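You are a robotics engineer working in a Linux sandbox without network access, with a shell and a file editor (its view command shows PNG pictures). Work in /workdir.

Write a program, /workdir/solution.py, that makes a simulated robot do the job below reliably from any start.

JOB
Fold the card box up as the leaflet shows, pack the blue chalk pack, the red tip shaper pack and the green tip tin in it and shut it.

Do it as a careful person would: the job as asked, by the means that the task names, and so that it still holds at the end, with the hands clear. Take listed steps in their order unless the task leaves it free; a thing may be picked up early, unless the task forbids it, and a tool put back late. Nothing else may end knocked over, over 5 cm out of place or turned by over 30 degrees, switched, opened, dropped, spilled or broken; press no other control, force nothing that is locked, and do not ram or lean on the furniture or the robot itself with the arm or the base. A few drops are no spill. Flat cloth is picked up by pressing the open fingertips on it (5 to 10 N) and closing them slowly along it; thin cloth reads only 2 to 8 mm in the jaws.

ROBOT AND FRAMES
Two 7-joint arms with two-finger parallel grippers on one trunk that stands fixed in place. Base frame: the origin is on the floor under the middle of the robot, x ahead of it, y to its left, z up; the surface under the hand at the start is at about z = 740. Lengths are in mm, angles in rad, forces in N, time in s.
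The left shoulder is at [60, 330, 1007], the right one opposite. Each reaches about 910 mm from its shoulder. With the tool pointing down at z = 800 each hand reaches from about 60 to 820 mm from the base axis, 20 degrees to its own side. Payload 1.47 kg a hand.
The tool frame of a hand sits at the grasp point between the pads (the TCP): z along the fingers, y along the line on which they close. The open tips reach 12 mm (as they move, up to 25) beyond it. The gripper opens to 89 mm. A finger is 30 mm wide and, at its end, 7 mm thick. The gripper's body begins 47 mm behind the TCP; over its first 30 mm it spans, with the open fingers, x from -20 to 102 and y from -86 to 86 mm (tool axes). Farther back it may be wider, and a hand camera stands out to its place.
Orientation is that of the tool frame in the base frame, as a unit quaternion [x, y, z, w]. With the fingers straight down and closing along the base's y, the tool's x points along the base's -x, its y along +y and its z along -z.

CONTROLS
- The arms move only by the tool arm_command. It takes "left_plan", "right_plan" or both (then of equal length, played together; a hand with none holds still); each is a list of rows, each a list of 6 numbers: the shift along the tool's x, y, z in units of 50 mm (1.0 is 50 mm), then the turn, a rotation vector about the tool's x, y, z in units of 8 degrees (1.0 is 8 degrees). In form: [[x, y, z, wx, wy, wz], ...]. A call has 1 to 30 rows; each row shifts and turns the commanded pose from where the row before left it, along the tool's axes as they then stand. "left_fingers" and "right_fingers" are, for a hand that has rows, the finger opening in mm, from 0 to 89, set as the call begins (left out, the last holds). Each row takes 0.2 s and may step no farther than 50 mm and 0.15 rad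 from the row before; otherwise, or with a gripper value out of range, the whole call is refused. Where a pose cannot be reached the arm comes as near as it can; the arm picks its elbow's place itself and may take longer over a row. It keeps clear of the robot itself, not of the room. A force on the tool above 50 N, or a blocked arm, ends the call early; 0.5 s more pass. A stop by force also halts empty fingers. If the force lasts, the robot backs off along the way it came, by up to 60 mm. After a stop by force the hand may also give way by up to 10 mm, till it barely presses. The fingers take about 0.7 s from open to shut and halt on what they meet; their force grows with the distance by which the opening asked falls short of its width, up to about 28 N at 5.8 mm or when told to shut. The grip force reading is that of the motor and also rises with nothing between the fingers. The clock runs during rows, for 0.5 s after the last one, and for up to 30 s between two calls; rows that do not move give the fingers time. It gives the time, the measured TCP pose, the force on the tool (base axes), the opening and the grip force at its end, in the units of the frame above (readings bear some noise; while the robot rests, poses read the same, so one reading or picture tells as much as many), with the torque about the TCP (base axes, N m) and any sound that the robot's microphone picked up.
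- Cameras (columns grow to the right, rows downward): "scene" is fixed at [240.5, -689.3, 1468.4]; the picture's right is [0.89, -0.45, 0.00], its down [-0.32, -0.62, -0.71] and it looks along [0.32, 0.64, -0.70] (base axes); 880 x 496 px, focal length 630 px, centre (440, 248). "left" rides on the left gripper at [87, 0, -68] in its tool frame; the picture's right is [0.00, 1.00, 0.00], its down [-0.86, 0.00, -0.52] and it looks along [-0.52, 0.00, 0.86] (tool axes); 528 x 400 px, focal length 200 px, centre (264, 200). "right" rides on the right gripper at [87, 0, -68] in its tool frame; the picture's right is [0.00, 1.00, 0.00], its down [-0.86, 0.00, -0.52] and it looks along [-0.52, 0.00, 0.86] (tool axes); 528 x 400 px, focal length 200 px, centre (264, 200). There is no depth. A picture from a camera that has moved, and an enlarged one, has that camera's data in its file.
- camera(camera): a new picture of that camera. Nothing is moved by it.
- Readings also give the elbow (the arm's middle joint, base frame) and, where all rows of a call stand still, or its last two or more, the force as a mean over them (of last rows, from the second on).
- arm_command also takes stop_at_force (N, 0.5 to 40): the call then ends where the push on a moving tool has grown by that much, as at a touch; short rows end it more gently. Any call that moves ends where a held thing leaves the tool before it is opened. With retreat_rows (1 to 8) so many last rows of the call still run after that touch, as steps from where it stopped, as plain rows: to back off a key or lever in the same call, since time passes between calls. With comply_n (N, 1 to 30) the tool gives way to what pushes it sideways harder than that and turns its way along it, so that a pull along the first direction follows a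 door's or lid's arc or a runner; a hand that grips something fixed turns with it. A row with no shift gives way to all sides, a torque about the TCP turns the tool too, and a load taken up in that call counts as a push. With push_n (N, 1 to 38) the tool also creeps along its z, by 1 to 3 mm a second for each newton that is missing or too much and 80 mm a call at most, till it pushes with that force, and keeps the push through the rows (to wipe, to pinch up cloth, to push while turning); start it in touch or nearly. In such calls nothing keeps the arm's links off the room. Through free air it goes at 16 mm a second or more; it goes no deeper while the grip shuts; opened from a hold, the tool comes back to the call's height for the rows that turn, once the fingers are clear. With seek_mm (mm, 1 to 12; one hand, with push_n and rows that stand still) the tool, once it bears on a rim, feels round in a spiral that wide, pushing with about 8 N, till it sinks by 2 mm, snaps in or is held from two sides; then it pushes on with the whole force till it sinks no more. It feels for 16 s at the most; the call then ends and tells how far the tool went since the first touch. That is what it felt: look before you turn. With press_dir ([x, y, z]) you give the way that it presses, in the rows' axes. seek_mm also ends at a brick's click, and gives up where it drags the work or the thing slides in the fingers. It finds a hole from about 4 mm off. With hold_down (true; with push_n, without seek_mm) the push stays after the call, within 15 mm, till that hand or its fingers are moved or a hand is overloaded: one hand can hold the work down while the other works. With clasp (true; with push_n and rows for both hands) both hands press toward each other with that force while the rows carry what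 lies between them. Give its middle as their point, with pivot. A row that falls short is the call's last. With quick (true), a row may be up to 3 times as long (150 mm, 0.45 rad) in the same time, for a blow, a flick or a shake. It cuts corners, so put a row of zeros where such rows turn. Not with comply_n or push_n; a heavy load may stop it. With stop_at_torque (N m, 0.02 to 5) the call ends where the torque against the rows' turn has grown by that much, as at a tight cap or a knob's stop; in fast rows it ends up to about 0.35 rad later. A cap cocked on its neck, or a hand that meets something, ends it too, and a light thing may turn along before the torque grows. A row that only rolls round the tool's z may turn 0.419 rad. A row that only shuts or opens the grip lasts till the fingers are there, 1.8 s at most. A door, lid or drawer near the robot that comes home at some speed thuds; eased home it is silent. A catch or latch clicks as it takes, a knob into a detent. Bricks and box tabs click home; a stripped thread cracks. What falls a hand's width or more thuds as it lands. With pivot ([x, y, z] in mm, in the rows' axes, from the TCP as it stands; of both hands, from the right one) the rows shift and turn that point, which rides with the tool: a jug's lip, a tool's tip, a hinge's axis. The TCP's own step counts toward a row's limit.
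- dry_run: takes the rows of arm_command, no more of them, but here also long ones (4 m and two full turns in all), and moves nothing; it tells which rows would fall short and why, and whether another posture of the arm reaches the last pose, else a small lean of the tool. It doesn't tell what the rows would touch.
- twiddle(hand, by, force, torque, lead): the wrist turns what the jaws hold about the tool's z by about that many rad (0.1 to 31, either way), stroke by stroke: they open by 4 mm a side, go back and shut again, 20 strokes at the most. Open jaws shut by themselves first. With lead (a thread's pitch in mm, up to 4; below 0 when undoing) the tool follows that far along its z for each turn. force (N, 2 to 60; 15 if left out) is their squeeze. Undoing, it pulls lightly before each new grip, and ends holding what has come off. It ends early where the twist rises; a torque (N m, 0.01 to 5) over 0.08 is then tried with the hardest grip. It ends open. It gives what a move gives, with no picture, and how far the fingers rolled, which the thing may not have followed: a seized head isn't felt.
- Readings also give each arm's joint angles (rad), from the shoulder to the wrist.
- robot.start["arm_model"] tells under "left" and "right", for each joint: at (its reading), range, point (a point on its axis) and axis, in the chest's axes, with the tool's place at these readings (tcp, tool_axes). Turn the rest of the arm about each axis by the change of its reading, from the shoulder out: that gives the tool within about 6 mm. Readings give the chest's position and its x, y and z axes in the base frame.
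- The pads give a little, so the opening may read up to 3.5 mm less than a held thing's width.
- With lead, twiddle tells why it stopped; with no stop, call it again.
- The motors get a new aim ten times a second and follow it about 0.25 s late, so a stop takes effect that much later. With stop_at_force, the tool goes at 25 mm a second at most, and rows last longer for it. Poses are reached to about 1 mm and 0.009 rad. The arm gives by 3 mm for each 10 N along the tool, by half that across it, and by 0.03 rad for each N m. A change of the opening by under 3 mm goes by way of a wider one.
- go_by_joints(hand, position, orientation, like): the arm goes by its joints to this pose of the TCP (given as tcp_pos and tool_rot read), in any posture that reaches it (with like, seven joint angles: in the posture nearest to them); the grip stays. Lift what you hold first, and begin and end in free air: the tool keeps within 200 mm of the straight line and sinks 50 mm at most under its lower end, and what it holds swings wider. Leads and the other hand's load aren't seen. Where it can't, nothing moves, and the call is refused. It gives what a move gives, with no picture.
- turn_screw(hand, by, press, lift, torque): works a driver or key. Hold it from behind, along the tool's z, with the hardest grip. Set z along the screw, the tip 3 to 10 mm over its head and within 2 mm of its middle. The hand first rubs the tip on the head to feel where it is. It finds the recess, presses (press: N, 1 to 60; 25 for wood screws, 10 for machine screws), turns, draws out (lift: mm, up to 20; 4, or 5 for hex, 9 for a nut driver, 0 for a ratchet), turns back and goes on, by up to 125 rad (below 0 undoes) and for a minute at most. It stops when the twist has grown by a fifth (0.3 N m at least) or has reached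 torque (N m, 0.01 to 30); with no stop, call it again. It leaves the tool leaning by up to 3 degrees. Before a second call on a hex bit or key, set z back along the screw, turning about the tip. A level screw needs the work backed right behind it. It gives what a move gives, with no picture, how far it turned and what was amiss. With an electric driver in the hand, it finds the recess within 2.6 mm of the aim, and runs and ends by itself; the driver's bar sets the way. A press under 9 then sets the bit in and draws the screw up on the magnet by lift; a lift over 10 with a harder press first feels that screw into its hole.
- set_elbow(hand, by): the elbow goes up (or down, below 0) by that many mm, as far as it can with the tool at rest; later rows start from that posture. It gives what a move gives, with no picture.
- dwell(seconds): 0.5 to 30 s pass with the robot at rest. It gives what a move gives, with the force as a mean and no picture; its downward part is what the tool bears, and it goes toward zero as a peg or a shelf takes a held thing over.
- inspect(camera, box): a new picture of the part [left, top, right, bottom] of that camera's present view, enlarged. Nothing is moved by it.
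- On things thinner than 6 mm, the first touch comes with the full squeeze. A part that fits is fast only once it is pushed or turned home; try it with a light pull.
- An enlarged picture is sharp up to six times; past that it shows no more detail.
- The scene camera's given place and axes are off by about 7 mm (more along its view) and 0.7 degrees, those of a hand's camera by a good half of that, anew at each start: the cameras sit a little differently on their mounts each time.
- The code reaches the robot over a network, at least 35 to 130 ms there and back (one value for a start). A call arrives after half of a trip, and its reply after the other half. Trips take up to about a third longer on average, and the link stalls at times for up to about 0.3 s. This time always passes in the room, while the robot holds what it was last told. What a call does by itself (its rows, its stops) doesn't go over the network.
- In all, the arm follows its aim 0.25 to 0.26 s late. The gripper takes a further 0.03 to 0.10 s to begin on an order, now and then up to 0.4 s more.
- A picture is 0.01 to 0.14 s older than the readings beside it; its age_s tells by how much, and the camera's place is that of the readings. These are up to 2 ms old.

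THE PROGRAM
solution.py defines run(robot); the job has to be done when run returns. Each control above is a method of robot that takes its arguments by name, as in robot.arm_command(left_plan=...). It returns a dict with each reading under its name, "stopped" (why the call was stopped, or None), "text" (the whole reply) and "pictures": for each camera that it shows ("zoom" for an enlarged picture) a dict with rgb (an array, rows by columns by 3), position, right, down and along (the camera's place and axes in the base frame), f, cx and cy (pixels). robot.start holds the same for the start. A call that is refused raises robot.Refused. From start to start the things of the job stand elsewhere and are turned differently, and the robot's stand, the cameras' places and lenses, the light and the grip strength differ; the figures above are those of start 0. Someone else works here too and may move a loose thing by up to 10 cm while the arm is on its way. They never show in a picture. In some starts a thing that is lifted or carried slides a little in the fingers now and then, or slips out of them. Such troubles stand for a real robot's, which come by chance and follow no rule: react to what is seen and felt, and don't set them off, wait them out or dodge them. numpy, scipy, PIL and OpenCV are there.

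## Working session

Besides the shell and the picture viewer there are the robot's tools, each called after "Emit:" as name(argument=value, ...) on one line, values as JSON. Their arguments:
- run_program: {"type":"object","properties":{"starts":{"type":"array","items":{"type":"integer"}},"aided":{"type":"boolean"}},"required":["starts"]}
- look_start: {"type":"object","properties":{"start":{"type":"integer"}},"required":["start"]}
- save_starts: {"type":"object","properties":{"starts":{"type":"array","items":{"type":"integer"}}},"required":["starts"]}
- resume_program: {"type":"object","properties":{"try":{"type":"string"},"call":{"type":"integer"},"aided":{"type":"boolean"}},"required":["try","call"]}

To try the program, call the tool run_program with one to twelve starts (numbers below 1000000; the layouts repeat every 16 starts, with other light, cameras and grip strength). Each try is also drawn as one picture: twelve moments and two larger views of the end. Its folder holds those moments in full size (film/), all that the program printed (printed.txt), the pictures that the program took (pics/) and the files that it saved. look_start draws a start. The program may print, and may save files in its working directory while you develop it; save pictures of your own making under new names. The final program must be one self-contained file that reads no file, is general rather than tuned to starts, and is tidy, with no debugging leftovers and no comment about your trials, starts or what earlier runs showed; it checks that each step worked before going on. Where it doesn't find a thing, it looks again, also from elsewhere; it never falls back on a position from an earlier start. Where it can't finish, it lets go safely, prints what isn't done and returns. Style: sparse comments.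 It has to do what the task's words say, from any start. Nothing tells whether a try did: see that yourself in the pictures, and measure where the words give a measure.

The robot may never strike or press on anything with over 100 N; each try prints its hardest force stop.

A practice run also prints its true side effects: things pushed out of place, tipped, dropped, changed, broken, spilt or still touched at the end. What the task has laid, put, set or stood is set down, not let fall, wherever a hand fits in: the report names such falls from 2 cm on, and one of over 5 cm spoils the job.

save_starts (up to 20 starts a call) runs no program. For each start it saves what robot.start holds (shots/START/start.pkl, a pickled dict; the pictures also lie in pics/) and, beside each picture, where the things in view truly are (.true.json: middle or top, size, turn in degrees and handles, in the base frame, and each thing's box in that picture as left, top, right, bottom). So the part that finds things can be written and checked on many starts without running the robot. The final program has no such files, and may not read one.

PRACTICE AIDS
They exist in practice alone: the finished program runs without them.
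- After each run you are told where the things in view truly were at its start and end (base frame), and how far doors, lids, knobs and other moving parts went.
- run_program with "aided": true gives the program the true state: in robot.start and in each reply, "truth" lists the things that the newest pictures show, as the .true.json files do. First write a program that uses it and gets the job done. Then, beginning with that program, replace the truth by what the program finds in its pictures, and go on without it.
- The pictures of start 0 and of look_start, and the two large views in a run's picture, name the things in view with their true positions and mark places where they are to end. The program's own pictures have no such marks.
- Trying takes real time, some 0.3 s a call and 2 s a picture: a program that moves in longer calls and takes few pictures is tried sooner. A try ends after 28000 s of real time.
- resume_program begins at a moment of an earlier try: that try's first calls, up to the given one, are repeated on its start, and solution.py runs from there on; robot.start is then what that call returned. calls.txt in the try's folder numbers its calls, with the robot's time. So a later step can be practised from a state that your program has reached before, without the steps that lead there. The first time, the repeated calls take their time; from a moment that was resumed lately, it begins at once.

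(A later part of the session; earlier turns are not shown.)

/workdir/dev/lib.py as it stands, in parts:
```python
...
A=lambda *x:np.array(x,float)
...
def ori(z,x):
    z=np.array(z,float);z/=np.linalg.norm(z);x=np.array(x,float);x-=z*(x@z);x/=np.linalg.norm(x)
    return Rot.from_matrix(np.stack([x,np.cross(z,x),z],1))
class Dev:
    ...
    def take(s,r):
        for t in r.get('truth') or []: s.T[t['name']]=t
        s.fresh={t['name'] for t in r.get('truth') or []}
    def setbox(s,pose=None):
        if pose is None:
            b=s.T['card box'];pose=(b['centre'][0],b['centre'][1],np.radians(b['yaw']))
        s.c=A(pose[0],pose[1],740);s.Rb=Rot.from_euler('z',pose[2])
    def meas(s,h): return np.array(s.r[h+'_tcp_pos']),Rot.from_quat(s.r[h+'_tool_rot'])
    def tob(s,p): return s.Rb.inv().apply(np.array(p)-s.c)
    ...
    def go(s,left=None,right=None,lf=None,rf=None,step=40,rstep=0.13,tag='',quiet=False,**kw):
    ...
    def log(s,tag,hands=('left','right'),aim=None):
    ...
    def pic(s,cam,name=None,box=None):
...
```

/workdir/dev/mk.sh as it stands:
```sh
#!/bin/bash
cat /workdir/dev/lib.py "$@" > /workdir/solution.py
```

View /workdir/view/m.png

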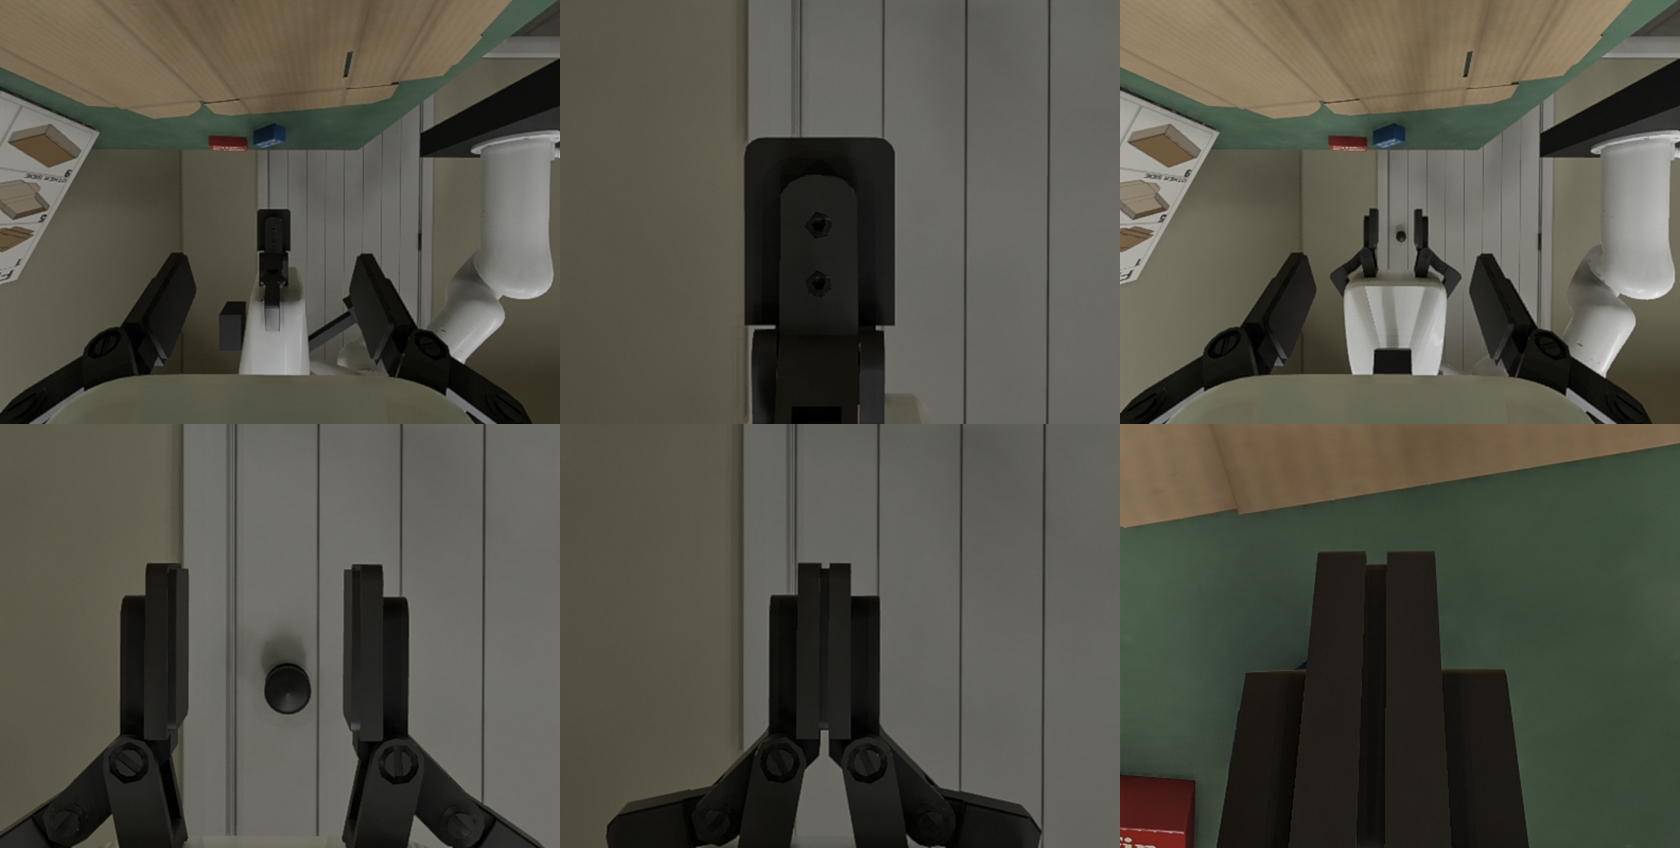

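```bash
cd /workdir; cat >> dev/lib.py <<'E'
def tipz(w): return 12+np.sqrt(55**2-(w/2-9)**2)-42.04
def at(P,R,loc): return (np.array(P,float)-R.apply(loc),R)
def dirv(deg): t=np.radians(deg);return A(np.cos(t),0,np.sin(t))
def tl(deg): t=np.radians(deg);return A(-np.sin(t),0,-np.cos(t))
E
cat > dev/e3.py <<'E'
def run(robot):
    d=Dev(robot);d.setbox((537.3,63.6,np.radians(-79.2)))
    DL=ori([0.6,0,-1],[0,-1,0])
    R=ori(tl(10),[0,-1,0])
    sy=np.sign(R.apply([0,1,0])[0]); w=70
    pad=A(0,sy*w/2,tipz(w))
    d.go(left=((-50,0,120),DL),right=at((136,0,60),R,pad),lf=0,rf=w,tag='above')
    d.go(left=((-50,0,35),DL),right=at((136,0,8),R,pad),tag='low')
    d.go(right=at((136,0,-5),R,pad),stop_at_force=3,step=2,tag='touch')
    def P(): p,Q=d.meas('right');return d.tob(p+Q.apply(pad))
    print(P())
    z=P()[2]
    d.go(left=((-50,0,10),DL),stop_at_force=3,step=3,tag='touch')
    pl=d.tob(d.meas('left')[0])
    d.go(left=(pl-[0,0,6],DL),tag='press')
    d.go(right=at((127.5,0,z),R,pad),step=2,tag='edge');print(P())
    def arc(a0,a1,r=41.5):
        way=[at(A(86.5,0,z)+r*dirv(a),R,pad) for a in np.arange(a0,a1+.1,2.5)]
        d.go(right=way,tag=f'arc{a1}');print(P())
    arc(0,5);arc(5,10);arc(10,20);arc(20,30,40)
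    d.go(right=at(A(86.5,0,z)+40*dirv(30)+[8,0,-12],R,pad),tag='rel')
    d.r=robot.dwell(seconds=2);d.take(d.r);d.log('dwell')
    d.pic('right')
    for x,zz in((110,15),(100,20),(88,20)):
        d.go(right=at((x,0,zz),R,pad),step=5,tag='push')
        d.go(right=at((128,0,8),R,pad),step=10,tag='rel')
    R2=ori(tl(-20),[0,-1,0])
    d.pic('right')
    d.go(right=at((100,0,80),R,pad),step=10,tag='up')
    R=ori(tl(30),[0,-1,0]);pad=A(0,-sy*7,tipz(0))
    d.go(right=at((150,0,60),R,pad),rf=0,tag='up')
    d.go(right=at((135,0,10),R,pad),rf=0,tag='dn')
    for a in (90,105,120,135,150):
        n=dirv(a-90)
        way=[at(A(86.5,0,1.5)+28*dirv(b)+1.5*dirv(b-90),R,pad) for b in np.arange(30,a+.1,15)]
        d.go(right=way,tag=f'to{a}')
        d.go(right=way[::-1],tag=f'rel')
    d.r=robot.dwell(seconds=10);d.take(d.r);d.log('dwell')
    d.pic('right')
E
dev/mk.sh dev/e3.py
```

```text
(no output)
```

Emit:
run_program(starts=[13], aided=true)

```text
start 13: the program ran to its end; ended at 66 s after 35 calls; force stops 0; side effects: care box is still touched; picture: runs/006_start13/film.png
truly, at the start (base frame, mm): card box middle [537.0, 64.0, 741.0], turned -79.0 degrees; blue chalk pack middle [553.0, 269.0, 752.0], turned -137.0 degrees; card box inside top [539.0, 64.0, 743.0], turned -79.0 degrees; red tip shaper pack middle [636.0, 319.0, 750.0], turned 173.0 degrees; green tip tin middle [536.0, -125.0, 749.0], turned -7.0 degrees; card box right front ear middle [469.0, -59.0, 741.0], turned to -0.0 degrees (shut 90.0, open 0.0); card box right side middle [557.0, -42.0, 741.0], turned to 0.0 degrees (shut 90.0, open 0.0); card box wall top middle [426.0, 43.0, 741.0], turned to -0.0 degrees (shut 90.0, open 0.0); card box front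 wall middle [451.0, 47.0, 741.0], turned to -0.0 degrees (shut 90.0, open 0.0); card box inner wall middle [402.0, 38.0, 741.0], turned to 0.0 degrees (shut 90.0, open 0.0); card box left front ear middle [429.0, 153.0, 741.0], turned to -0.0 degrees (shut 90.0, open 0.0); card box left side middle [517.0, 170.0, 741.0], turned to 0.0 degrees (shut 90.0, open 0.0); card box right back ear middle [644.0, -26.0, 741.0], turned to 0.0 degrees (shut 90.0, open 0.0); card box back wall middle [624.0, 80.0, 741.0], turned to -0.0 degrees (shut 90.0, open 0.0); card box left back ear middle [604.0, 186.0, 741.0], turned to 0.0 degrees (shut 90.0, open 0.0); card box right lid wing middle [727.0, 0.0, 741.0], turned to 0.0 degrees (shut 90.0, open 0.0)
truly, at the end (base frame, mm): card box middle [539.0, 63.0, 741.0], turned -79.0 degrees; blue chalk pack middle [553.0, 269.0, 752.0], turned -137.0 degrees; card box inside top [540.0, 63.0, 743.0], turned -79.0 degrees; red tip shaper pack middle [636.0, 319.0, 750.0], turned 173.0 degrees; green tip tin middle [536.0, -125.0, 749.0], turned -7.0 degrees; card box right side middle [559.0, -43.0, 742.0], turned to 0.9 degrees (shut 90.0, open 0.0); card box left side middle [519.0, 169.0, 741.0], turned to 0.0 degrees (shut 90.0, open 0.0); card box right back ear middle [645.0, -27.0, 742.0], turned to 0.0 degrees (shut 90.0, open 0.0); card box right front ear middle [470.0, -60.0, 742.0], turned to -0.0 degrees (shut 90.0, open 0.0); card box front wall middle [452.0, 47.0, 741.0], turned to 0.0 degrees (shut 90.0, open 0.0); card box back wall middle [626.0, 79.0, 741.0], turned to 0.0 degrees (shut 90.0, open 0.0); card box left back ear middle [605.0, 185.0, 742.0], turned to 0.0 degrees (shut 90.0, open 0.0); card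 box left front ear middle [430.0, 152.0, 742.0], turned to 0.0 degrees (shut 90.0, open 0.0); card box wall top middle [428.0, 42.0, 742.0], turned to -0.0 degrees (shut 90.0, open 0.0); card box inner wall middle [404.0, 37.0, 742.0], turned to -0.0 degrees (shut 90.0, open 0.0); card box right lid wing middle [728.0, -1.0, 742.0], turned to -0.0 degrees (shut 90.0, open 0.0)
truly, parts that move: card box right front ear turns from 90 (shut) to 0 (open) degrees: -0 at the start, -0 to -0 on the way, -0 at the end; card box right side turns from 90 (shut) to 0 (open) degrees: 0 at the start, 0 to 3.3 on the way, 0.9 at the end; card box wall top turns from 90 (shut) to 0 (open) degrees: -0 at the start, -0 to -0 on the way, -0 at the end; card box front wall turns from 90 (shut) to 0 (open) degrees: -0 at the start, -0 to -0 on the way, 0 at the end; card box inner wall turns from 90 (shut) to 0 (open) degrees: 0 at the start, 0 to 0 on the way, -0 at the end; card box left front ear turns from 90 (shut) to 0 (open) degrees: -0 at the start, -0 to -0 on the way, 0 at the end; card box left side turns from 90 (shut) to 0 (open) degrees: 0 at the start, 0 to 0 on the way, 0 at the end; card box right back ear turns from 90 (shut) to 0 (open) degrees: 0 at the start, 0 to 0 on the way, 0 at the end
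ox[1. 1. 1.] -79.0 t0
[129.4  -1.3   1.2]
10s arc5: R[97.8 -0.7 28.3] F[ 2.7 -1.3 -1.1] w70.7 | RS=3 box[1. 1. 1.] -79.0 t0
[129.1  -0.8   4.1]
11s arc10: R[95.9 -0.4 33.4] F[-0.1  0.2 -0.9] w69.9 | RS=1 box[1. 1. 1.] -79.0 t0
[127.2  -0.3   9.2]
13s arc20: R[94.1 -0.8 39.2] F[ 0.3 -0.6 -0.6] w69.9 | RS=1 box[1. 1. 1.] -79.0 t0
[125.4  -0.7  15. ]
15s arc30: R[90.1 -0.5 46.3] F[ 0.5 -0.5  0.5] w69.9 | RS=1 box[1. 1. 1.] -79.0 t0
[121.4  -0.4  22.1]
16s rel: R[97.7  0.2 34.1] F[0.1 0.2 1. ] w69.9 | RS=1 box[1. 2. 1.] -79.0 t0
18s dwell: L[-48.8   0.7  25. ] F[-2.7 -1.9  9.8] w0.3 R[98.4  0.1 33.8] F[-0.2  0.5  0.5] w69.9 | RS=1 box[1. 2. 1.] -79.0 t0
   pic 1 right RS=1 box[1. 2. 1.] -79.0 t0
20s push: R[78.4 -0.7 40.9] F[-0.2  0.4 -1. ] w69.9 | RS=1 box[1. 2. 1.] -79.0 t0
21s rel: R[96.3 -0.7 34. ] F[ 0.8 -1.3  0.5] w69.9 | RS=1 box[1. 2. 1.] -79.0 t0
23s push: R[68.6 -0.2 45.2] F[-0.1 -0.4  0.4] w69.9 | RS=1 box[1. 2. 1.] -79.0 t0
24s rel: R[98.3 -0.9 31.9] F[ 0.6 -0.   0.5] w69.9 | RS=1 box[1. 2. 1.] -79.0 t0
27s push: R[57.5 -0.8 44.7] F[-0.2 -0.3 -0.5] w69.9 | RS=1 box[1. 2. 1.] -79.0 t0
28s rel: R[98.7 -1.4 32.8] F[-0.9 -0.2  0.4] w69.9 | RS=1 box[1. 2. 1.] -79.0 t0
   pic 2 right RS=1 box[1. 2. 1.] -79.0 t0
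31s up: R[ 70.8   0.1 106. ] F[ 0.4 -0.3 -0.5] w69.9 | RS=1 box[1. 2. 1.] -79.0 t0
33s up: R[168.6  -0.5  80.9] F[-0.1 -0.4  0.3] w0.3 ERR3/0 | RS=1 box[1. 2. 1.] -79.0 t0
35s dn: R[155.3  -0.8  30. ] F[-0.6  0.6  0. ] w0.3 ERR3/0 | RS=1 box[1. 2. 1.] -79.0 t0
36s to90: R[107.6   1.4  49.3] F[ 0.4 -0.6  0.1] w0.3 ERR3/0 | RS=1 box[1. 2. 1.] -79.0 t0
38s rel: R[130.2  -0.9  32.6] F[ 0.5 -0.3  0.4] w0.3 | RS=1 box[1. 2. 1.] -79.0 t0
40s to105: R[100.8  -1.6  47.5] F[ 0.3 -0.4  0.9] w0.3 | RS=1 box[1. 2. 1.] -79.0 t0
42s rel: R[131.7  -0.7  32.1] F[-0.1 -0.4  0.4] w0.3 | RS=1 box[1. 2. 1.] -79.0 t0
44s to120: R[93.2 -0.8 44.3] F[ 0.3 -0.8  0.6] w0.3 | RS=1 box[1. 2. 1.] -79.0 t0
46s rel: R[131.7   0.7  31.9] F[-0.7 -0.1  0.5] w0.3 | RS=1 box[1. 2. 1.] -79.0 t0
48s to135: R[87.4  1.7 39.4] F[0.2 0.1 0.2] w0.3 | RS=1 box[1. 2. 1.] -79.0 t0
51s rel: R[129.5   0.   30.2] F[ 0.5 -0.5 -0.2] w0.3 | RS=1 box[1. 2. 1.] -79.0 t0
53s to150: R[82.3 -0.2 34.8] F[ 0.1 -0.8 -0.2] w0.3 | RS=1 box[1. 2. 1.] -79.0 t0
56s rel: R[130.    0.6  31. ] F[ 0.  -0.5  0.4] w0.3 | RS=1 box[1. 2. 1.] -79.0 t0
66s dwell: L[-48.3   1.1  24.8] F[ 0.3 -0.6  9.6] w0.3 R[130.2   0.8  31.1] F[ 0.3 -0.5  0.6] w0.3 | RS=1 box[1. 2. 1.] -79.0 t0
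   pic 3 right RS=1 box[1. 2. 1.] -79.0 t0
```

```bash
cd /workdir; head -9 runs/006_start13/printed.txt | cut -c1-170
cat > dev/e3.py <<'E'
def run(robot):
    d=Dev(robot);d.setbox((537.3,63.6,np.radians(-79.2)))
    DL=ori([0.6,0,-1],[0,-1,0])
    R=ori(tl(4),[0,-1,0])
    sy=np.sign(R.apply([0,1,0])[0]); w=80
    pad=A(0,sy*w/2,tipz(w))
    d.go(left=((-50,0,120),DL),right=at((136,0,60),R,pad),lf=0,rf=w,tag='above',quiet=True)
    d.go(left=((-50,0,35),DL),right=at((136,0,8),R,pad),tag='low',quiet=True)
    d.go(right=at((136,0,-5),R,pad),stop_at_force=3,step=2,tag='touch',quiet=True)
    def P(): p,Q=d.meas('right');return d.tob(p+Q.apply(pad))
    z=P()[2];print(P())
    d.go(left=((-50,0,10),DL),stop_at_force=3,step=3,tag='touch',quiet=True)
    pl=d.tob(d.meas('left')[0])
    d.go(left=(pl-[0,0,9],DL),tag='press')
    d.go(right=at((125,0,z-1),R,pad),step=2,tag='edge');print(P())
    def arc(a0,a1,r=38.5):
        way=[at(A(86.5,0,z)+r*dirv(a),R,pad) for a in np.arange(a0,a1+.1,2.5)]
        d.go(right=way,tag=f'arc{a1}');print(P())
    arc(0,5);arc(5,10);arc(10,20);arc(20,30,38)
    if d.T['card box right side']['now']<10: return
    d.go(right=at(A(86.5,0,z)+40*dirv(30)+[12,0,-12],R,pad),tag='rel')
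    d.pic('right')
    d.go(right=at((130,0,80),R,pad),step=10,tag='up',quiet=True)
    R=ori(tl(30),[0,-1,0]);pad=A(0,-sy*6,tipz(0))
    d.go(right=at((150,0,60),R,pad),rf=0,tag='up',quiet=True)
    d.go(right=at((145,0,5),R,pad),rf=0,tag='dn',quiet=True)
    d.go(right=at((125,0,5),R,pad),rf=0,tag='dn')
    for a in (60,90,105,120,135,150):
        way=[at(A(86.5,0,1.5)+30*dirv(b)+1.5*dirv(b-90),R,pad) for b in np.arange(15,a+.1,15)]
        d.go(right=way,tag=f'to{a}')
        d.go(right=way[::-1],tag=f'rel')
    d.r=robot.dwell(seconds=10);d.take(d.r);d.log('dwell',[])
    d.pic('right')
E
dev/mk.sh dev/e3.py
```

```text
2s above: L[-50.3   0.7 118.4] F[-0.7 -0.6  0. ] w0.3 R[106.3  -2.   85.3] F[-0.7 -0.1  0.1] w69.9 |  box[-0. -0.  1.] -79.0 t0
3s low: L[-49.3  -1.2  32.7] F[ 0.7 -0.4  0.4] w0.3 R[106.1   0.2  31.4] F[ 0.2 -0.7  0. ] w69.9 |  box[-0. -0.  1.] -79.0 t0
5s touch: R[105.5   0.6  25.5] F[-1. -1.  1.] w69.9 ERR6/0 STOP stopped in row 6 (right hand): the force on the tool changed by as muc |  box[-0. -0.  1.] -79.0 t0
[136.7   0.6   1.3]
6s touch: L[-49.3  -0.1  26.2] F[-0.2 -0.7  0.2] w0.3 ERR16/0 STOP stopped in row 4 (left hand): the force on the tool changed by as much |  box[1. 1. 2.] -79.0 t0
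7s press: L[-49.    0.3  24.9] F[-3.2 -2.8  9.8] w0.3 ERR5/0 |  box[1. 1. 1.] -79.0 t0
9s edge: R[98.1 -1.3 25.4] F[ 0.8  0.  -0.6] w70.7 |  box[1. 1. 1.] -79.0 t0
[129.4  -1.3   1.2]
10s arc5: R[97.8 -0.7 28.3] F[ 2.7 -1.3 -1.1] w70.7 | RS=3 box[1. 1. 1.] -79.0 t0
```

Emit:
run_program(starts=[13], aided=true)

```text
start 13: the program ran to its end; ended at 15 s after 10 calls; force stops 0; side effects: care box is still touched; picture: runs/007_start13/film.png
truly, at the start (base frame, mm): card box middle [537.0, 64.0, 741.0], turned -79.0 degrees; blue chalk pack middle [553.0, 269.0, 752.0], turned -137.0 degrees; card box inside top [539.0, 64.0, 743.0], turned -79.0 degrees; red tip shaper pack middle [636.0, 319.0, 750.0], turned 173.0 degrees; green tip tin middle [536.0, -125.0, 749.0], turned -7.0 degrees; card box right front ear middle [469.0, -59.0, 741.0], turned to -0.0 degrees (shut 90.0, open 0.0); card box right side middle [557.0, -42.0, 741.0], turned to 0.0 degrees (shut 90.0, open 0.0); card box wall top middle [426.0, 43.0, 741.0], turned to -0.0 degrees (shut 90.0, open 0.0); card box front wall middle [451.0, 47.0, 741.0], turned to -0.0 degrees (shut 90.0, open 0.0); card box inner wall middle [402.0, 38.0, 741.0], turned to 0.0 degrees (shut 90.0, open 0.0); card box left front ear middle [429.0, 153.0, 741.0], turned to -0.0 degrees (shut 90.0, open 0.0); card box left side middle [517.0, 170.0, 741.0], turned to 0.0 degrees (shut 90.0, open 0.0); card box right back ear middle [644.0, -26.0, 741.0], turned to 0.0 degrees (shut 90.0, open 0.0); card box back wall middle [624.0, 80.0, 741.0], turned to -0.0 degrees (shut 90.0, open 0.0); card box left back ear middle [604.0, 186.0, 741.0], turned to 0.0 degrees (shut 90.0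, open 0.0); card box right lid wing middle [727.0, 0.0, 741.0], turned to 0.0 degrees (shut 90.0, open 0.0)
truly, at the end (base frame, mm): card box middle [538.0, 63.0, 741.0], turned -79.0 degrees; blue chalk pack middle [553.0, 269.0, 752.0], turned -137.0 degrees; card box inside top [540.0, 63.0, 743.0], turned -79.0 degrees; red tip shaper pack middle [636.0, 319.0, 750.0], turned 173.0 degrees; green tip tin middle [536.0, -125.0, 749.0], turned -7.0 degrees; card box right side middle [558.0, -43.0, 742.0], turned to 0.1 degrees (shut 90.0, open 0.0); card box left side middle [519.0, 169.0, 741.0], turned to 0.0 degrees (shut 90.0, open 0.0); card box right front ear middle [470.0, -60.0, 742.0], turned to 0.0 degrees (shut 90.0, open 0.0); card box right back ear middle [644.0, -27.0, 742.0], turned to 0.0 degrees (shut 90.0, open 0.0); card box front wall middle [452.0, 47.0, 741.0], turned to 0.0 degrees (shut 90.0, open 0.0); card box back wall middle [625.0, 79.0, 741.0], turned to 0.0 degrees (shut 90.0, open 0.0); card box left back ear middle [605.0, 185.0, 741.0], turned to 0.0 degrees (shut 90.0, open 0.0); card box left front ear middle [430.0, 152.0, 742.0], turned to 0.0 degrees (shut 90.0, open 0.0); card box wall top middle [427.0, 42.0, 742.0], turned to -0.0 degrees (shut 90.0, open 0.0); card box inner wall middle [403.0, 38.0, 742.0], turned to -0.0 degrees (shut 90.0, open 0.0); card box lid middle [707.0, 95.0, 742.0], turned to -0.0 degrees (shut 90.0, open 0.0)
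truly, parts that move: card box right front ear turns from 90 (shut) to 0 (open) degrees: -0 at the start, -0 to -0 on the way, 0 at the end; card box right side turns from 90 (shut) to 0 (open) degrees: 0 at the start, 0 to 7.7 on the way, 0.1 at the end; card box wall top turns from 90 (shut) to 0 (open) degrees: -0 at the start, -0 to -0 on the way, -0 at the end; card box front wall turns from 90 (shut) to 0 (open) degrees: -0 at the start, -0 to -0 on the way, 0 at the end; card box inner wall turns from 90 (shut) to 0 (open) degrees: 0 at the start, 0 to 0 on the way, -0 at the end; card box left front ear turns from 90 (shut) to 0 (open) degrees: -0 at the start, -0 to -0 on the way, 0 at the end; card box left side turns from 90 (shut) to 0 (open) degrees: 0 at the start, 0 to 0 on the way, 0 at the end; card box right back ear turns from 90 (shut) to 0 (open) degrees: 0 at the start, 0 to 0 on the way, 0 at the end
[136.2   0.9   0.7]
7s press: L[-49.1  -0.   24.6] F[-4.2 -3.1 13.5] w0.3 ERR8/0 |  box[1. 1. 1.] -79.0 t0
9s edge: R[90.4 -0.1 18.1] F[4.4 0.6 1.6] w80.5 ERR4/0 |  box[1. 1. 1.] -79.0 t0
[129.3  -0.3   0.2]
10s arc5: R[90.3 -0.3 20.6] F[ 4.4  0.4 -0.1] w80.5 ERR5/0 | RS=3 box[1. 1. 1.] -79.0 t0
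[129.2  -0.5   2.6]
12s arc10: R[89.9 -0.9 24.6] F[ 4.8  1.8 -2.3] w80.5 ERR5/0 | RS=8 box[1. 1. 1.] -79.0 t0
[128.8  -1.    6.6]
13s arc20: R[84.2 -1.1 31.9] F[-0.3  0.5 -0.6] w79.9 |  box[1. 1. 1.] -79.0 t0
[123.   -1.1  13.7]
15s arc30: R[80.5 -1.6 37.7] F[-0.2  1.  -0.2] w79.9 |  box[1. 1. 1.] -79.0 t0
[119.3  -1.6  19.5]
```

```bash
cd /workdir; cat > dev/e3.py <<'E'
def run(robot):
    d=Dev(robot);d.setbox((537.3,63.6,np.radians(-79.2)))
    DL=ori([0.8,0,-1],[0,-1,0])
    w=80
    R=ori(tl(-1),[0,-1,0])
    sy=np.sign(R.apply([0,1,0])[0])
    pad=A(0,sy*w/2,tipz(w))
    d.go(left=((-60,0,120),DL),right=at((136,0,60),R,pad),lf=0,rf=w,tag='above',quiet=True)
    R=ori(tl(3),[0,-1,0])
    d.go(left=((-60,0,35),DL),right=at((136,0,8),R,pad),tag='low',quiet=True)
    d.go(right=at((136,0,-5),R,pad),stop_at_force=3,step=2,tag='touch',quiet=True)
    def P(): p,Q=d.meas('right');return d.tob(p+Q.apply(pad))
    z=P()[2];print(P())
    d.go(left=((-60,0,10),DL),stop_at_force=3,step=3,tag='touch',quiet=True)
    pl=d.tob(d.meas('left')[0])
    d.go(left=(pl-[0,0,14],DL),tag='press')
    d.go(right=at((121,0,z-2),R,pad),step=2,tag='edge');print(P())
    def arc(a0,a1,r=34.5):
        way=[at(A(86.5,0,z-1)+43.2*dirv(a)-(43.2-r)*dirv(a-20*min(1,a/10)),ori(tl(3-min(a,14)),[0,-1,0]),pad) for a in np.arange(a0,a1+.1,2.5)]
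        d.go(right=way,tag=f'arc{a1}');print(P())
    for a in range(0,40,5): arc(a,a+5)
    if d.T['card box right side']['now']<10: return
    d.go(right=at(A(86.5,0,z)+40*dirv(40)+[15,0,-12],R,pad),tag='rel')
    d.pic('right')
    d.go(right=at((135,0,80),R,pad),step=10,tag='up')
    R=ori(tl(30),[0,-1,0]);pad=A(0,-sy*6,tipz(0))
    d.go(right=at((150,0,60),R,pad),rf=0,tag='up',quiet=True)
    d.go(right=at((145,0,5),R,pad),rf=0,tag='dn',quiet=True)
    d.go(right=at((125,0,5),R,pad),rf=0,tag='dn')
    for a in (60,90,105,120,135,150):
        way=[at(A(86.5,0,1.5)+30*dirv(b)+1.5*dirv(b-90),R,pad) for b in np.arange(15,a+.1,15)]
        d.go(right=way,tag=f'to{a}')
        d.go(right=way[::-1],tag=f'rel')
    d.r=robot.dwell(seconds=10);d.take(d.r);d.log('dwell',[])
    d.pic('right')
E
sed -i 's/^        print(o,.|.,s.ang())/        print(o,"|",s.ang())/' dev/lib.py
dev/mk.sh dev/e3.py
```

```text
(no output)
```

Emit:
run_program(starts=[13], aided=true)

```text
start 13: the program ran to its end; ended at 21 s after 14 calls; force stops 0; side effects: care box is still touched; picture: runs/008_start13/film.png
truly, at the start (base frame, mm): card box middle [537.0, 64.0, 741.0], turned -79.0 degrees; blue chalk pack middle [553.0, 269.0, 752.0], turned -137.0 degrees; card box inside top [539.0, 64.0, 743.0], turned -79.0 degrees; red tip shaper pack middle [636.0, 319.0, 750.0], turned 173.0 degrees; green tip tin middle [536.0, -125.0, 749.0], turned -7.0 degrees; card box right front ear middle [469.0, -59.0, 741.0], turned to -0.0 degrees (shut 90.0, open 0.0); card box right side middle [557.0, -42.0, 741.0], turned to 0.0 degrees (shut 90.0, open 0.0); card box wall top middle [426.0, 43.0, 741.0], turned to -0.0 degrees (shut 90.0, open 0.0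); card box front wall middle [451.0, 47.0, 741.0], turned to -0.0 degrees (shut 90.0, open 0.0); card box inner wall middle [402.0, 38.0, 741.0], turned to 0.0 degrees (shut 90.0, open 0.0); card box left front ear middle [429.0, 153.0, 741.0], turned to -0.0 degrees (shut 90.0, open 0.0); card box left side middle [517.0, 170.0, 741.0], turned to 0.0 degrees (shut 90.0, open 0.0); card box right back ear middle [644.0, -26.0, 741.0], turned to 0.0 degrees (shut 90.0, open 0.0); card box back wall middle [624.0, 80.0, 741.0], turned to -0.0 degrees (shut 90.0, open 0.0); card box left back ear middle [604.0, 186.0, 741.0], turned to 0.0 degrees (shut 90.0, open 0.0); card box right lid wing middle [727.0, 0.0, 741.0], turned to 0.0 degrees (shut 90.0, open 0.0)
truly, at the end (base frame, mm): card box middle [539.0, 64.0, 741.0], turned -79.0 degrees; blue chalk pack middle [553.0, 269.0, 752.0], turned -137.0 degrees; card box inside top [541.0, 64.0, 743.0], turned -79.0 degrees; red tip shaper pack middle [636.0, 319.0, 750.0], turned 173.0 degrees; green tip tin middle [536.0, -125.0, 749.0], turned -7.0 degrees; card box right side middle [559.0, -43.0, 745.0], turned to 8.9 degrees (shut 90.0, open 0.0); card box left side middle [519.0, 170.0, 742.0], turned to 0.1 degrees (shut 90.0, open 0.0); card box right back ear middle [645.0, -26.0, 745.0], turned to 0.0 degrees (shut 90.0, open 0.0); card box right front ear middle [470.0, -59.0, 745.0], turned to -0.0 degrees (shut 90.0, open 0.0); card box left back ear middle [605.0, 186.0, 742.0], turned to 0.1 degrees (shut 90.0, open 0.0); card box left front ear middle [430.0, 153.0, 742.0], turned to 0.0 degrees (shut 90.0, open 0.0); card box front wall middle [452.0, 47.0, 742.0], turned to 0.0 degrees (shut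 90.0, open 0.0); card box back wall middle [626.0, 80.0, 741.0], turned to 0.0 degrees (shut 90.0, open 0.0); card box wall top middle [428.0, 43.0, 742.0], turned to -0.0 degrees (shut 90.0, open 0.0); card box inner wall middle [404.0, 38.0, 742.0], turned to -0.0 degrees (shut 90.0, open 0.0); card box right lid wing middle [728.0, -1.0, 742.0], turned to -0.0 degrees (shut 90.0, open 0.0)
truly, parts that move: card box right front ear turns from 90 (shut) to 0 (open) degrees: -0 at the start, -0 to -0 on the way, -0 at the end; card box right side turns from 90 (shut) to 0 (open) degrees: 0 at the start, 0 to 27.5 on the way, 8.9 at the end; card box wall top turns from 90 (shut) to 0 (open) degrees: -0 at the start, -0 to -0 on the way, -0 at the end; card box front wall turns from 90 (shut) to 0 (open) degrees: -0 at the start, -0 to -0 on the way, 0 at the end; card box inner wall turns from 90 (shut) to 0 (open) degrees: 0 at the start, 0 to 0 on the way, -0 at the end; card box left front ear turns from 90 (shut) to 0 (open) degrees: -0 at the start, -0 to -0 on the way, 0 at the end; card box left side turns from 90 (shut) to 0 (open) degrees: 0 at the start, 0 to 0.1 on the way, 0.1 at the end; card box right back ear turns from 90 (shut) to 0 (open) degrees: 0 at the start, 0 to 0 on the way, 0 at the end
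[136.8   0.9   0.5]
8s press: L[-58.6   0.2  23.7] F[-5.4 -6.7 26.3] w0.3 ERR13/1 |  box[1. 1. 1.] -79.0 t0
10s edge: R[89.3 -0.6 17. ] F[7.7 0.7 1.2] w81.5 ERR8/1 |  box[1. 1. 1.] -79.0 t0
[128.5  -0.9  -0.1]
12s arc5: R[87.9 -0.4 19.2] F[ 9.1 -1.1  2.8] w81.5 ERR8/1 | RS=7 box[1. 1. 1.] -79.0 t0
[128.4  -0.8   5.2]
13s arc10: R[85.6 -0.3 21.8] F[ 8.1 -2.7  4.2] w82.0 ERR7/1 | RS=16 box[1. 2. 1.] -79.0 t0
[127.1  -0.8  11.2]
15s arc15: R[83.3 -0.  24. ] F[ 9.7 -2.3  9.2] w82.2 ERR8/1 | RS=23 box[1. 2. 1.] -79.0 t0
[125.4  -0.5  16.3]
16s arc20: R[83.1  0.1 24.3] F[10.5 -3.8  7.1] w81.9 ERR7/1 | RS=23 box[1. 2. 1.] -79.0 t0
[125.3  -0.3  16.7]
18s arc25: R[83.   0.1 25.6] F[8.7 0.4 3.8] w81.4 ERR8/1 | RS=25 box[1. 2. 1.] -79.0 t0
[125.2  -0.4  18.4]
19s arc30: R[81.8  0.1 27.2] F[8.9 0.8 0.8] w80.8 ERR9/1 | RS=28 box[1. 2. 1.] -79.0 t0
[124.   -0.2  20.1]
20s arc35: R[81.8 -0.  26.9] F[ 0.1 -0.7  0. ] w88.3 ERR11/0 STOP stopped in row 1 (right hand): the held thing left the tool; the comma | RS=9 box[-0.  2.  1.] -79.0 t0
[124.1  -0.2  19.6]
21s arc40: R[68.8  1.8 31.9] F[0.4 0.6 0.5] w80.1 | RS=9 box[-0.  2.  1.] -79.0 t0
[111.    1.6  24.6]
```

```bash
cd /workdir; cat > dev/e4.py <<'E'
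def run(robot):
    d=Dev(robot);d.setbox((539,64,np.radians(-79.2)))
    w=80
    R=ori(tl(20),[0,-1,0])
    sy=np.sign(R.apply([0,1,0])[0])
    pad=A(0,sy*w/2,tipz(w))
    d.go(right=at((138,0,40),R,pad),rf=w,quiet=True)
    d.go(right=at((138,0,3),R,pad),quiet=True)
    d.go(right=at((122,0,3),R,pad),step=3,tag='in')
    d.go(right=at((105,0,8),R,pad),step=3,tag='in')
    d.go(right=at((138,0,8),R,pad),step=10,tag='rel')
    d.go(right=at((138,0,80),R,pad),step=30,tag='up',quiet=True)
    R=ori(tl(30),[0,-1,0]);pad=A(0,-sy*6,tipz(0))
    d.go(right=at((150,0,60),R,pad),rf=0,tag='up',quiet=True)
    d.go(right=at((145,0,9),R,pad),rf=0,tag='dn',quiet=True)
    for a in (60,90,105,120,135,150):
        way=[at(A(86.5,0,1.5)+30*dirv(b)+1.5*dirv(b-90),R,pad) for b in np.arange(15,a+.1,15)]
        d.go(right=way,tag=f'to{a}')
        if a==105: d.r=robot.dwell(seconds=5);d.take(d.r);d.log('dwell',['right'])
        d.go(right=way[::-1],tag=f'rel')
        if a==120: d.r=robot.dwell(seconds=20);d.take(d.r);d.log('dwell',[])
    d.r=robot.dwell(seconds=10);d.take(d.r);d.log('dwell',[])
    d.r=robot.dwell(seconds=30);d.take(d.r);d.log('dwell',[])
    d.pic('right')
E
dev/mk.sh dev/e4.py
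```

```text
(no output)
```

Emit:
resume_program(try="runs/008_start13", call=14, aided=true)

```text
start 13: the program ran to its end; ended at 125 s after 25 calls; force stops 0; side effects: care box is still touched; picture: runs/009_start13/film.png
truly, at the start (base frame, mm): card box middle [537.0, 64.0, 741.0], turned -79.0 degrees; blue chalk pack middle [553.0, 269.0, 752.0], turned -137.0 degrees; card box inside top [539.0, 64.0, 743.0], turned -79.0 degrees; red tip shaper pack middle [636.0, 319.0, 750.0], turned 173.0 degrees; green tip tin middle [536.0, -125.0, 749.0], turned -7.0 degrees; card box right front ear middle [469.0, -59.0, 741.0], turned to -0.0 degrees (shut 90.0, open 0.0); card box right side middle [557.0, -42.0, 741.0], turned to 0.0 degrees (shut 90.0, open 0.0); card box wall top middle [426.0, 43.0, 741.0], turned to -0.0 degrees (shut 90.0, open 0.0); card box front wall middle [451.0, 47.0, 741.0], turned to -0.0 degrees (shut 90.0, open 0.0); card box inner wall middle [402.0, 38.0, 741.0], turned to 0.0 degrees (shut 90.0, open 0.0); card box left front ear middle [429.0, 153.0, 741.0], turned to -0.0 degrees (shut 90.0, open 0.0); card box left side middle [517.0, 170.0, 741.0], turned to 0.0 degrees (shut 90.0, open 0.0); card box right back ear middle [644.0, -26.0, 741.0], turned to 0.0 degrees (shut 90.0, open 0.0); card box back wall middle [624.0, 80.0, 741.0], turned to -0.0 degrees (shut 90.0, open 0.0); card box left back ear middle [604.0, 186.0, 741.0], turned to 0.0 degrees (shut 90.0, open 0.0); card box right lid wing middle [727.0, 0.0, 741.0], turned to 0.0 degrees (shut 90.0, open 0.0)
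truly, at the end (base frame, mm): card box middle [537.0, 82.0, 741.0], turned -79.0 degrees; blue chalk pack middle [553.0, 269.0, 752.0], turned -137.0 degrees; card box inside top [538.0, 83.0, 743.0], turned -79.0 degrees; red tip shaper pack middle [636.0, 319.0, 750.0], turned 173.0 degrees; green tip tin middle [536.0, -125.0, 749.0], turned -7.0 degrees; card box right side middle [557.0, -24.0, 745.0], turned to 10.2 degrees (shut 90.0, open 0.0); card box left side middle [517.0, 188.0, 742.0], turned to 0.1 degrees (shut 90.0, open 0.0); card box front wall middle [450.0, 66.0, 742.0], turned to 0.0 degrees (shut 90.0, open 0.0); card box right front ear middle [468.0, -40.0, 745.0], turned to -0.0 degrees (shut 90.0, open 0.0); card box back wall middle [624.0, 99.0, 741.0], turned to 0.0 degrees (shut 90.0, open 0.0); card box right back ear middle [643.0, -7.0, 745.0], turned to 0.0 degrees (shut 90.0, open 0.0); card box left front ear middle [428.0, 171.0, 742.0], turned to 0.0 degrees (shut 90.0, open 0.0); card box left back ear middle [603.0, 205.0, 742.0], turned to 0.1 degrees (shut 90.0, open 0.0); card box wall top middle [426.0, 61.0, 742.0], turned to -0.0 degrees (shut 90.0, open 0.0); card box inner wall middle [402.0, 57.0, 742.0], turned to -0.0 degrees (shut 90.0, open 0.0); card box lid middle [705.0, 114.0, 741.0], turned to -0.0 degrees (shut 90.0, open 0.0)
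truly, parts that move: card box right front ear turns from 90 (shut) to 0 (open) degrees: -0 at the start, -0 to -0 on the way, -0 at the end; card box right side turns from 90 (shut) to 0 (open) degrees: 0 at the start, 0 to 24.9 on the way, 10.2 at the end; card box wall top turns from 90 (shut) to 0 (open) degrees: -0 at the start, -0 to -0 on the way, -0 at the end; card box front wall turns from 90 (shut) to 0 (open) degrees: -0 at the start, -0 to -0 on the way, 0 at the end; card box inner wall turns from 90 (shut) to 0 (open) degrees: 0 at the start, 0 to 0 on the way, -0 at the end; card box left front ear turns from 90 (shut) to 0 (open) degrees: -0 at the start, -0 to -0 on the way, 0 at the end; card box left side turns from 90 (shut) to 0 (open) degrees: 0 at the start, 0 to 0.1 on the way, 0.1 at the end; card box right back ear turns from 90 (shut) to 0 (open) degrees: 0 at the start, 0 to 0 on the way, 0 at the end
26s in: R[93.  -1.2 31.7] F[ 2.9 -0.2  0.4] w80.5 ERR4/0 | RS=9 box[-2.  0.  1.] -79.0 t0
28s in: R[74.4 -0.3 35.7] F[ 3.3 -0.2 -1.1] w80.5 | RS=17 box[-19.   2.   2.] -79.0 t0
29s rel: R[106.6  -1.3  36.6] F[-0.4 -0.5 -1. ] w80.2 | RS=10 box[-19.   2.   1.] -79.0 t0
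34s to60: R[122.   -1.2  46.6] F[-0.6 -0.5  0.5] w0.0 | RS=10 box[-18.   1.   1.] -79.0 t0
35s rel: R[134.4  -1.7  26.3] F[0.5 0.8 0.2] w0.0 | RS=10 box[-18.   1.   1.] -79.0 t0
37s to90: R[105.8  -1.5  49.8] F[ 0.5 -1.   0.5] w0.0 | RS=10 box[-18.   1.   1.] -79.0 t0
39s rel: R[134.9  -0.4  26.6] F[-0.2  0.   0.3] w0.0 | RS=10 box[-18.   1.   1.] -79.0 t0
41s to105: R[99.  -0.3 48.9] F[-0.7  0.   0.3] w0.0 | RS=10 box[-18.   1.   1.] -79.0 t0
47s dwell: R[99.  -0.3 48.9] F[-0.4 -0.2  0.2] w0.0 | RS=10 box[-18.   1.   1.] -79.0 t0
49s rel: R[134.5  -1.1  24.8] F[ 0.1 -0.4  0.3] w0.0 | RS=10 box[-18.   1.   1.] -79.0 t0
51s to120: R[91.4 -0.7 47.3] F[0.6 0.1 0.4] w0.0 | RS=10 box[-18.   1.   1.] -79.0 t0
53s rel: R[134.9   0.4  25.2] F[-0.3 -1.3  0.3] w0.0 | RS=10 box[-18.   1.   1.] -79.0 t0
74s dwell: | RS=10 box[-18.   1.   1.] -79.0 t0
76s to135: R[85.8 -1.5 42.1] F[-0.1  0.3  0.1] w0.0 | RS=10 box[-18.   1.   1.] -79.0 t0
78s rel: R[134.1  -1.3  26.6] F[0.6 0.1 0.4] w0.0 | RS=10 box[-18.   1.   1.] -79.0 t0
81s to150: R[78.5 -1.5 37.1] F[-0.1  0.3  0.2] w0.0 | RS=10 box[-18.   1.   1.] -79.0 t0
84s rel: R[133.8  -1.   26.4] F[-0.2  0.  -0.3] w0.0 | RS=10 box[-18.   1.   1.] -79.0 t0
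94s dwell: | RS=10 box[-18.   1.   1.] -79.0 t0
125s dwell: | RS=10 box[-18.   1.   1.] -79.0 t0
   pic 1 right RS=10 box[-18.   1.   1.] -79.0 t0
```

```bash
cd /workdir; cat > dev/e4.py <<'E'
def run(robot):
    d=Dev(robot);d.setbox((539,64,np.radians(-79.2)))
    w=80
    R=ori(tl(20),[0,-1,0])
    sy=np.sign(R.apply([0,1,0])[0])
    pad=A(0,sy*w/2,tipz(w))
    d.log('',['left'])
    p,Q=d.meas('left');d.go(left=(d.tob(p)-[0,0,10],d.Rb.inv()*Q),tag='press')
    d.go(right=at((138,0,40),R,pad),rf=w,quiet=True)
    d.go(right=at((138,0,3),R,pad),quiet=True)
    d.go(right=[at(A(86.5,0,-3)+39*dirv(b),R,pad) for b in np.arange(7,51,4)],step=3,tag='in')
    d.go(right=at((138,0,8),R,pad),step=10,tag='rel')
    d.go(right=at((138,0,80),R,pad),step=30,tag='up',quiet=True)
    R=ori(tl(30),[0,-1,0]);pad=A(0,-sy*6,tipz(0))
    d.go(right=at((150,0,60),R,pad),rf=0,tag='up',quiet=True)
    d.go(right=at((145,0,9),R,pad),rf=0,tag='dn',quiet=True)
    for a in (60,90,105,120,135,150):
        way=[at(A(86.5,0,1.5)+30*dirv(b)+1.5*dirv(b-90),R,pad) for b in np.arange(15,a+.1,15)]
        d.go(right=way,tag=f'to{a}')
        if a==105: d.r=robot.dwell(seconds=5);d.take(d.r);d.log('dwell',['right'])
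        d.go(right=way[::-1],tag=f'rel')
        if a==120: d.r=robot.dwell(seconds=20);d.take(d.r);d.log('dwell',[])
    d.r=robot.dwell(seconds=10);d.take(d.r);d.log('dwell',[])
    d.r=robot.dwell(seconds=30);d.take(d.r);d.log('dwell',[])
    d.pic('right')
E
dev/mk.sh dev/e4.py
```

```text
(no output)
```

Emit:
resume_program(try="runs/008_start13", call=14, aided=true)

```text
start 13: the program ran to its end; ended at 127 s after 25 calls; force stops 0; side effects: care box is still touched; picture: runs/010_start13/film.png
truly, at the start (base frame, mm): card box middle [537.0, 64.0, 741.0], turned -79.0 degrees; blue chalk pack middle [553.0, 269.0, 752.0], turned -137.0 degrees; card box inside top [539.0, 64.0, 743.0], turned -79.0 degrees; red tip shaper pack middle [636.0, 319.0, 750.0], turned 173.0 degrees; green tip tin middle [536.0, -125.0, 749.0], turned -7.0 degrees; card box right front ear middle [469.0, -59.0, 741.0], turned to -0.0 degrees (shut 90.0, open 0.0); card box right side middle [557.0, -42.0, 741.0], turned to 0.0 degrees (shut 90.0, open 0.0); card box wall top middle [426.0, 43.0, 741.0], turned to -0.0 degrees (shut 90.0, open 0.0); card box front wall middle [451.0, 47.0, 741.0], turned to -0.0 degrees (shut 90.0, open 0.0); card box inner wall middle [402.0, 38.0, 741.0], turned to 0.0 degrees (shut 90.0, open 0.0); card box left front ear middle [429.0, 153.0, 741.0], turned to -0.0 degrees (shut 90.0, open 0.0); card box left side middle [517.0, 170.0, 741.0], turned to 0.0 degrees (shut 90.0, open 0.0); card box right back ear middle [644.0, -26.0, 741.0], turned to 0.0 degrees (shut 90.0, open 0.0); card box back wall middle [624.0, 80.0, 741.0], turned to -0.0 degrees (shut 90.0, open 0.0); card box left back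 ear middle [604.0, 186.0, 741.0], turned to 0.0 degrees (shut 90.0, open 0.0); card box right lid wing middle [727.0, 0.0, 741.0], turned to 0.0 degrees (shut 90.0, open 0.0)
truly, at the end (base frame, mm): card box middle [542.0, 64.0, 741.0], turned -78.0 degrees; blue chalk pack middle [553.0, 269.0, 752.0], turned -137.0 degrees; card box inside top [544.0, 64.0, 743.0], turned -78.0 degrees; red tip shaper pack middle [636.0, 319.0, 750.0], turned 173.0 degrees; green tip tin middle [536.0, -125.0, 749.0], turned -7.0 degrees; card box right side middle [561.0, -28.0, 762.0], turned to 71.6 degrees (shut 90.0, open 0.0); card box left side middle [520.0, 170.0, 742.0], turned to 0.2 degrees (shut 90.0, open 0.0); card box right front ear middle [473.0, -46.0, 762.0], turned to -0.8 degrees (shut 90.0, open 0.0); card box right back ear middle [647.0, -10.0, 762.0], turned to -0.8 degrees (shut 90.0, open 0.0); card box left back ear middle [606.0, 187.0, 742.0], turned to 0.1 degrees (shut 90.0, open 0.0); card box left front ear middle [432.0, 151.0, 742.0], turned to 0.0 degrees (shut 90.0, open 0.0); card box front wall middle [456.0, 46.0, 742.0], turned to 0.0 degrees (shut 90.0, open 0.0); card box back wall middle [629.0, 82.0, 741.0], turned to 0.1 degrees (shut 90.0, open 0.0); card box wall top middle [432.0, 41.0, 742.0], turned to -0.0 degrees (shut 90.0, open 0.0); card box inner wall middle [408.0, 36.0, 742.0], turned to -0.0 degrees (shut 90.0, open 0.0); card box left lid wing middle [693.0, 195.0, 742.0], turned to 0.0 degrees (shut 90.0, open 0.0)
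truly, parts that move: card box right front ear turns from 90 (shut) to 0 (open) degrees: -0 at the start, -5.3 to -0 on the way, -0.8 at the end; card box right side turns from 90 (shut) to 0 (open) degrees: 0 at the start, 0 to 137.8 on the way, 71.6 at the end; card box wall top turns from 90 (shut) to 0 (open) degrees: -0 at the start, -0 to -0 on the way, -0 at the end; card box front wall turns from 90 (shut) to 0 (open) degrees: -0 at the start, -0 to -0 on the way, 0 at the end; card box inner wall turns from 90 (shut) to 0 (open) degrees: 0 at the start, 0 to 0 on the way, -0 at the end; card box left front ear turns from 90 (shut) to 0 (open) degrees: -0 at the start, -0 to -0 on the way, 0 at the end; card box left side turns from 90 (shut) to 0 (open) degrees: 0 at the start, 0 to 0.2 on the way, 0.2 at the end; card box right back ear turns from 90 (shut) to 0 (open) degrees: 0 at the start, -5.3 to 0 on the way, -0.8 at the end
21s : L[-58.4  -0.6  24.6] F[-1.1 -1.2  2.9] w0.3 | RS=8 box[0. 0. 1.] -79.0 t0
22s press: L[-57.4  -0.   23.8] F[-3.9 -3.3 21. ] w0.3 ERR9/0 | RS=8 box[1. 1. 1.] -79.0 t0
28s in: R[85.1 -0.5 53.9] F[ 5.   0.1 -1.5] w80.8 ERR4/0 | RS=44 box[1. 1. 1.] -79.0 t0
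30s rel: R[106.   -1.6  37.4] F[-0.3 -0.5 -1.1] w80.2 | RS=19 box[1. 1. 1.] -79.0 t0
35s to60: R[124.7   1.1  49.7] F[ 7.3 -1.2  3.7] w0.1 ERR7/0 | RS=60 box[0. 2. 1.] -79.0 t0
37s rel: R[141.8   1.4  28.9] F[13.2 -1.2  6.3] w0.1 ERR9/1 | RS=22 box[0. 2. 1.] -79.0 t0
38s to90: R[105.6   0.8  53.9] F[3.  0.9 4.3] w0.1 ERR5/0 | RS=89 box[0. 2. 1.] -79.0 t0
40s rel: R[142.    2.4  30.9] F[13.3 -3.8  7.6] w0.1 ERR10/0 | RS=27 box[0. 2. 1.] -78.0 t0
42s to105: R[98.2  1.6 52.2] F[2.4 0.9 3.8] w0.1 ERR4/0 | RS=101 box[1. 3. 1.] -78.0 t0
48s dwell: R[97.8  1.7 51.8] F[ 2.2 -0.   4.4] w0.1 | RS=102 box[1. 3. 1.] -78.0 t0
50s rel: R[143.2   2.5  30.1] F[15.9 -4.6 10.3] w0.1 ERR11/0 | RS=30 box[-0.  3.  1.] -78.0 t0
52s to120: R[90.8  0.8 49.6] F[ 1.5 -0.2  1.8] w0.1 ERR4/0 | RS=114 box[-0.  3.  1.] -78.0 t0
55s rel: R[134.2   0.6  25.5] F[-0.3 -0.1  0.2] w0.1 | RS=61 box[-0.  3.  1.] -78.0 t0
76s dwell: | RS=61 box[1. 3. 1.] -78.0 t0
78s to135: R[85.3 -0.8 44.6] F[ 2.1 -1.4  4.3] w0.1 ERR3/0 | RS=128 box[1. 3. 1.] -78.0 t0
80s rel: R[133.9  -1.3  27. ] F[1.2 0.8 0.4] w0.1 | RS=66 box[1. 3. 1.] -78.0 t0
83s to150: R[80.8 -1.2 41.5] F[ 7.1 -4.3  7. ] w0.1 ERR6/0 | RS=138 RFE=-5 RBE=-5 box[1. 3. 1.] -78.0 t0
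86s rel: R[131.9  -1.2  26.8] F[ 0.3 -0.8  0.9] w0.1 | RS=72 RFE=-1 RBE=-1 box[1. 3. 1.] -78.0 t0
96s dwell: | RS=72 RFE=-1 RBE=-1 box[1. 3. 1.] -78.0 t0
127s dwell: | RS=72 RFE=-1 RBE=-1 box[1. 3. 1.] -78.0 t0
   pic 1 right RS=72 RFE=-1 RBE=-1 box[1. 3. 1.] -78.0 t0
```

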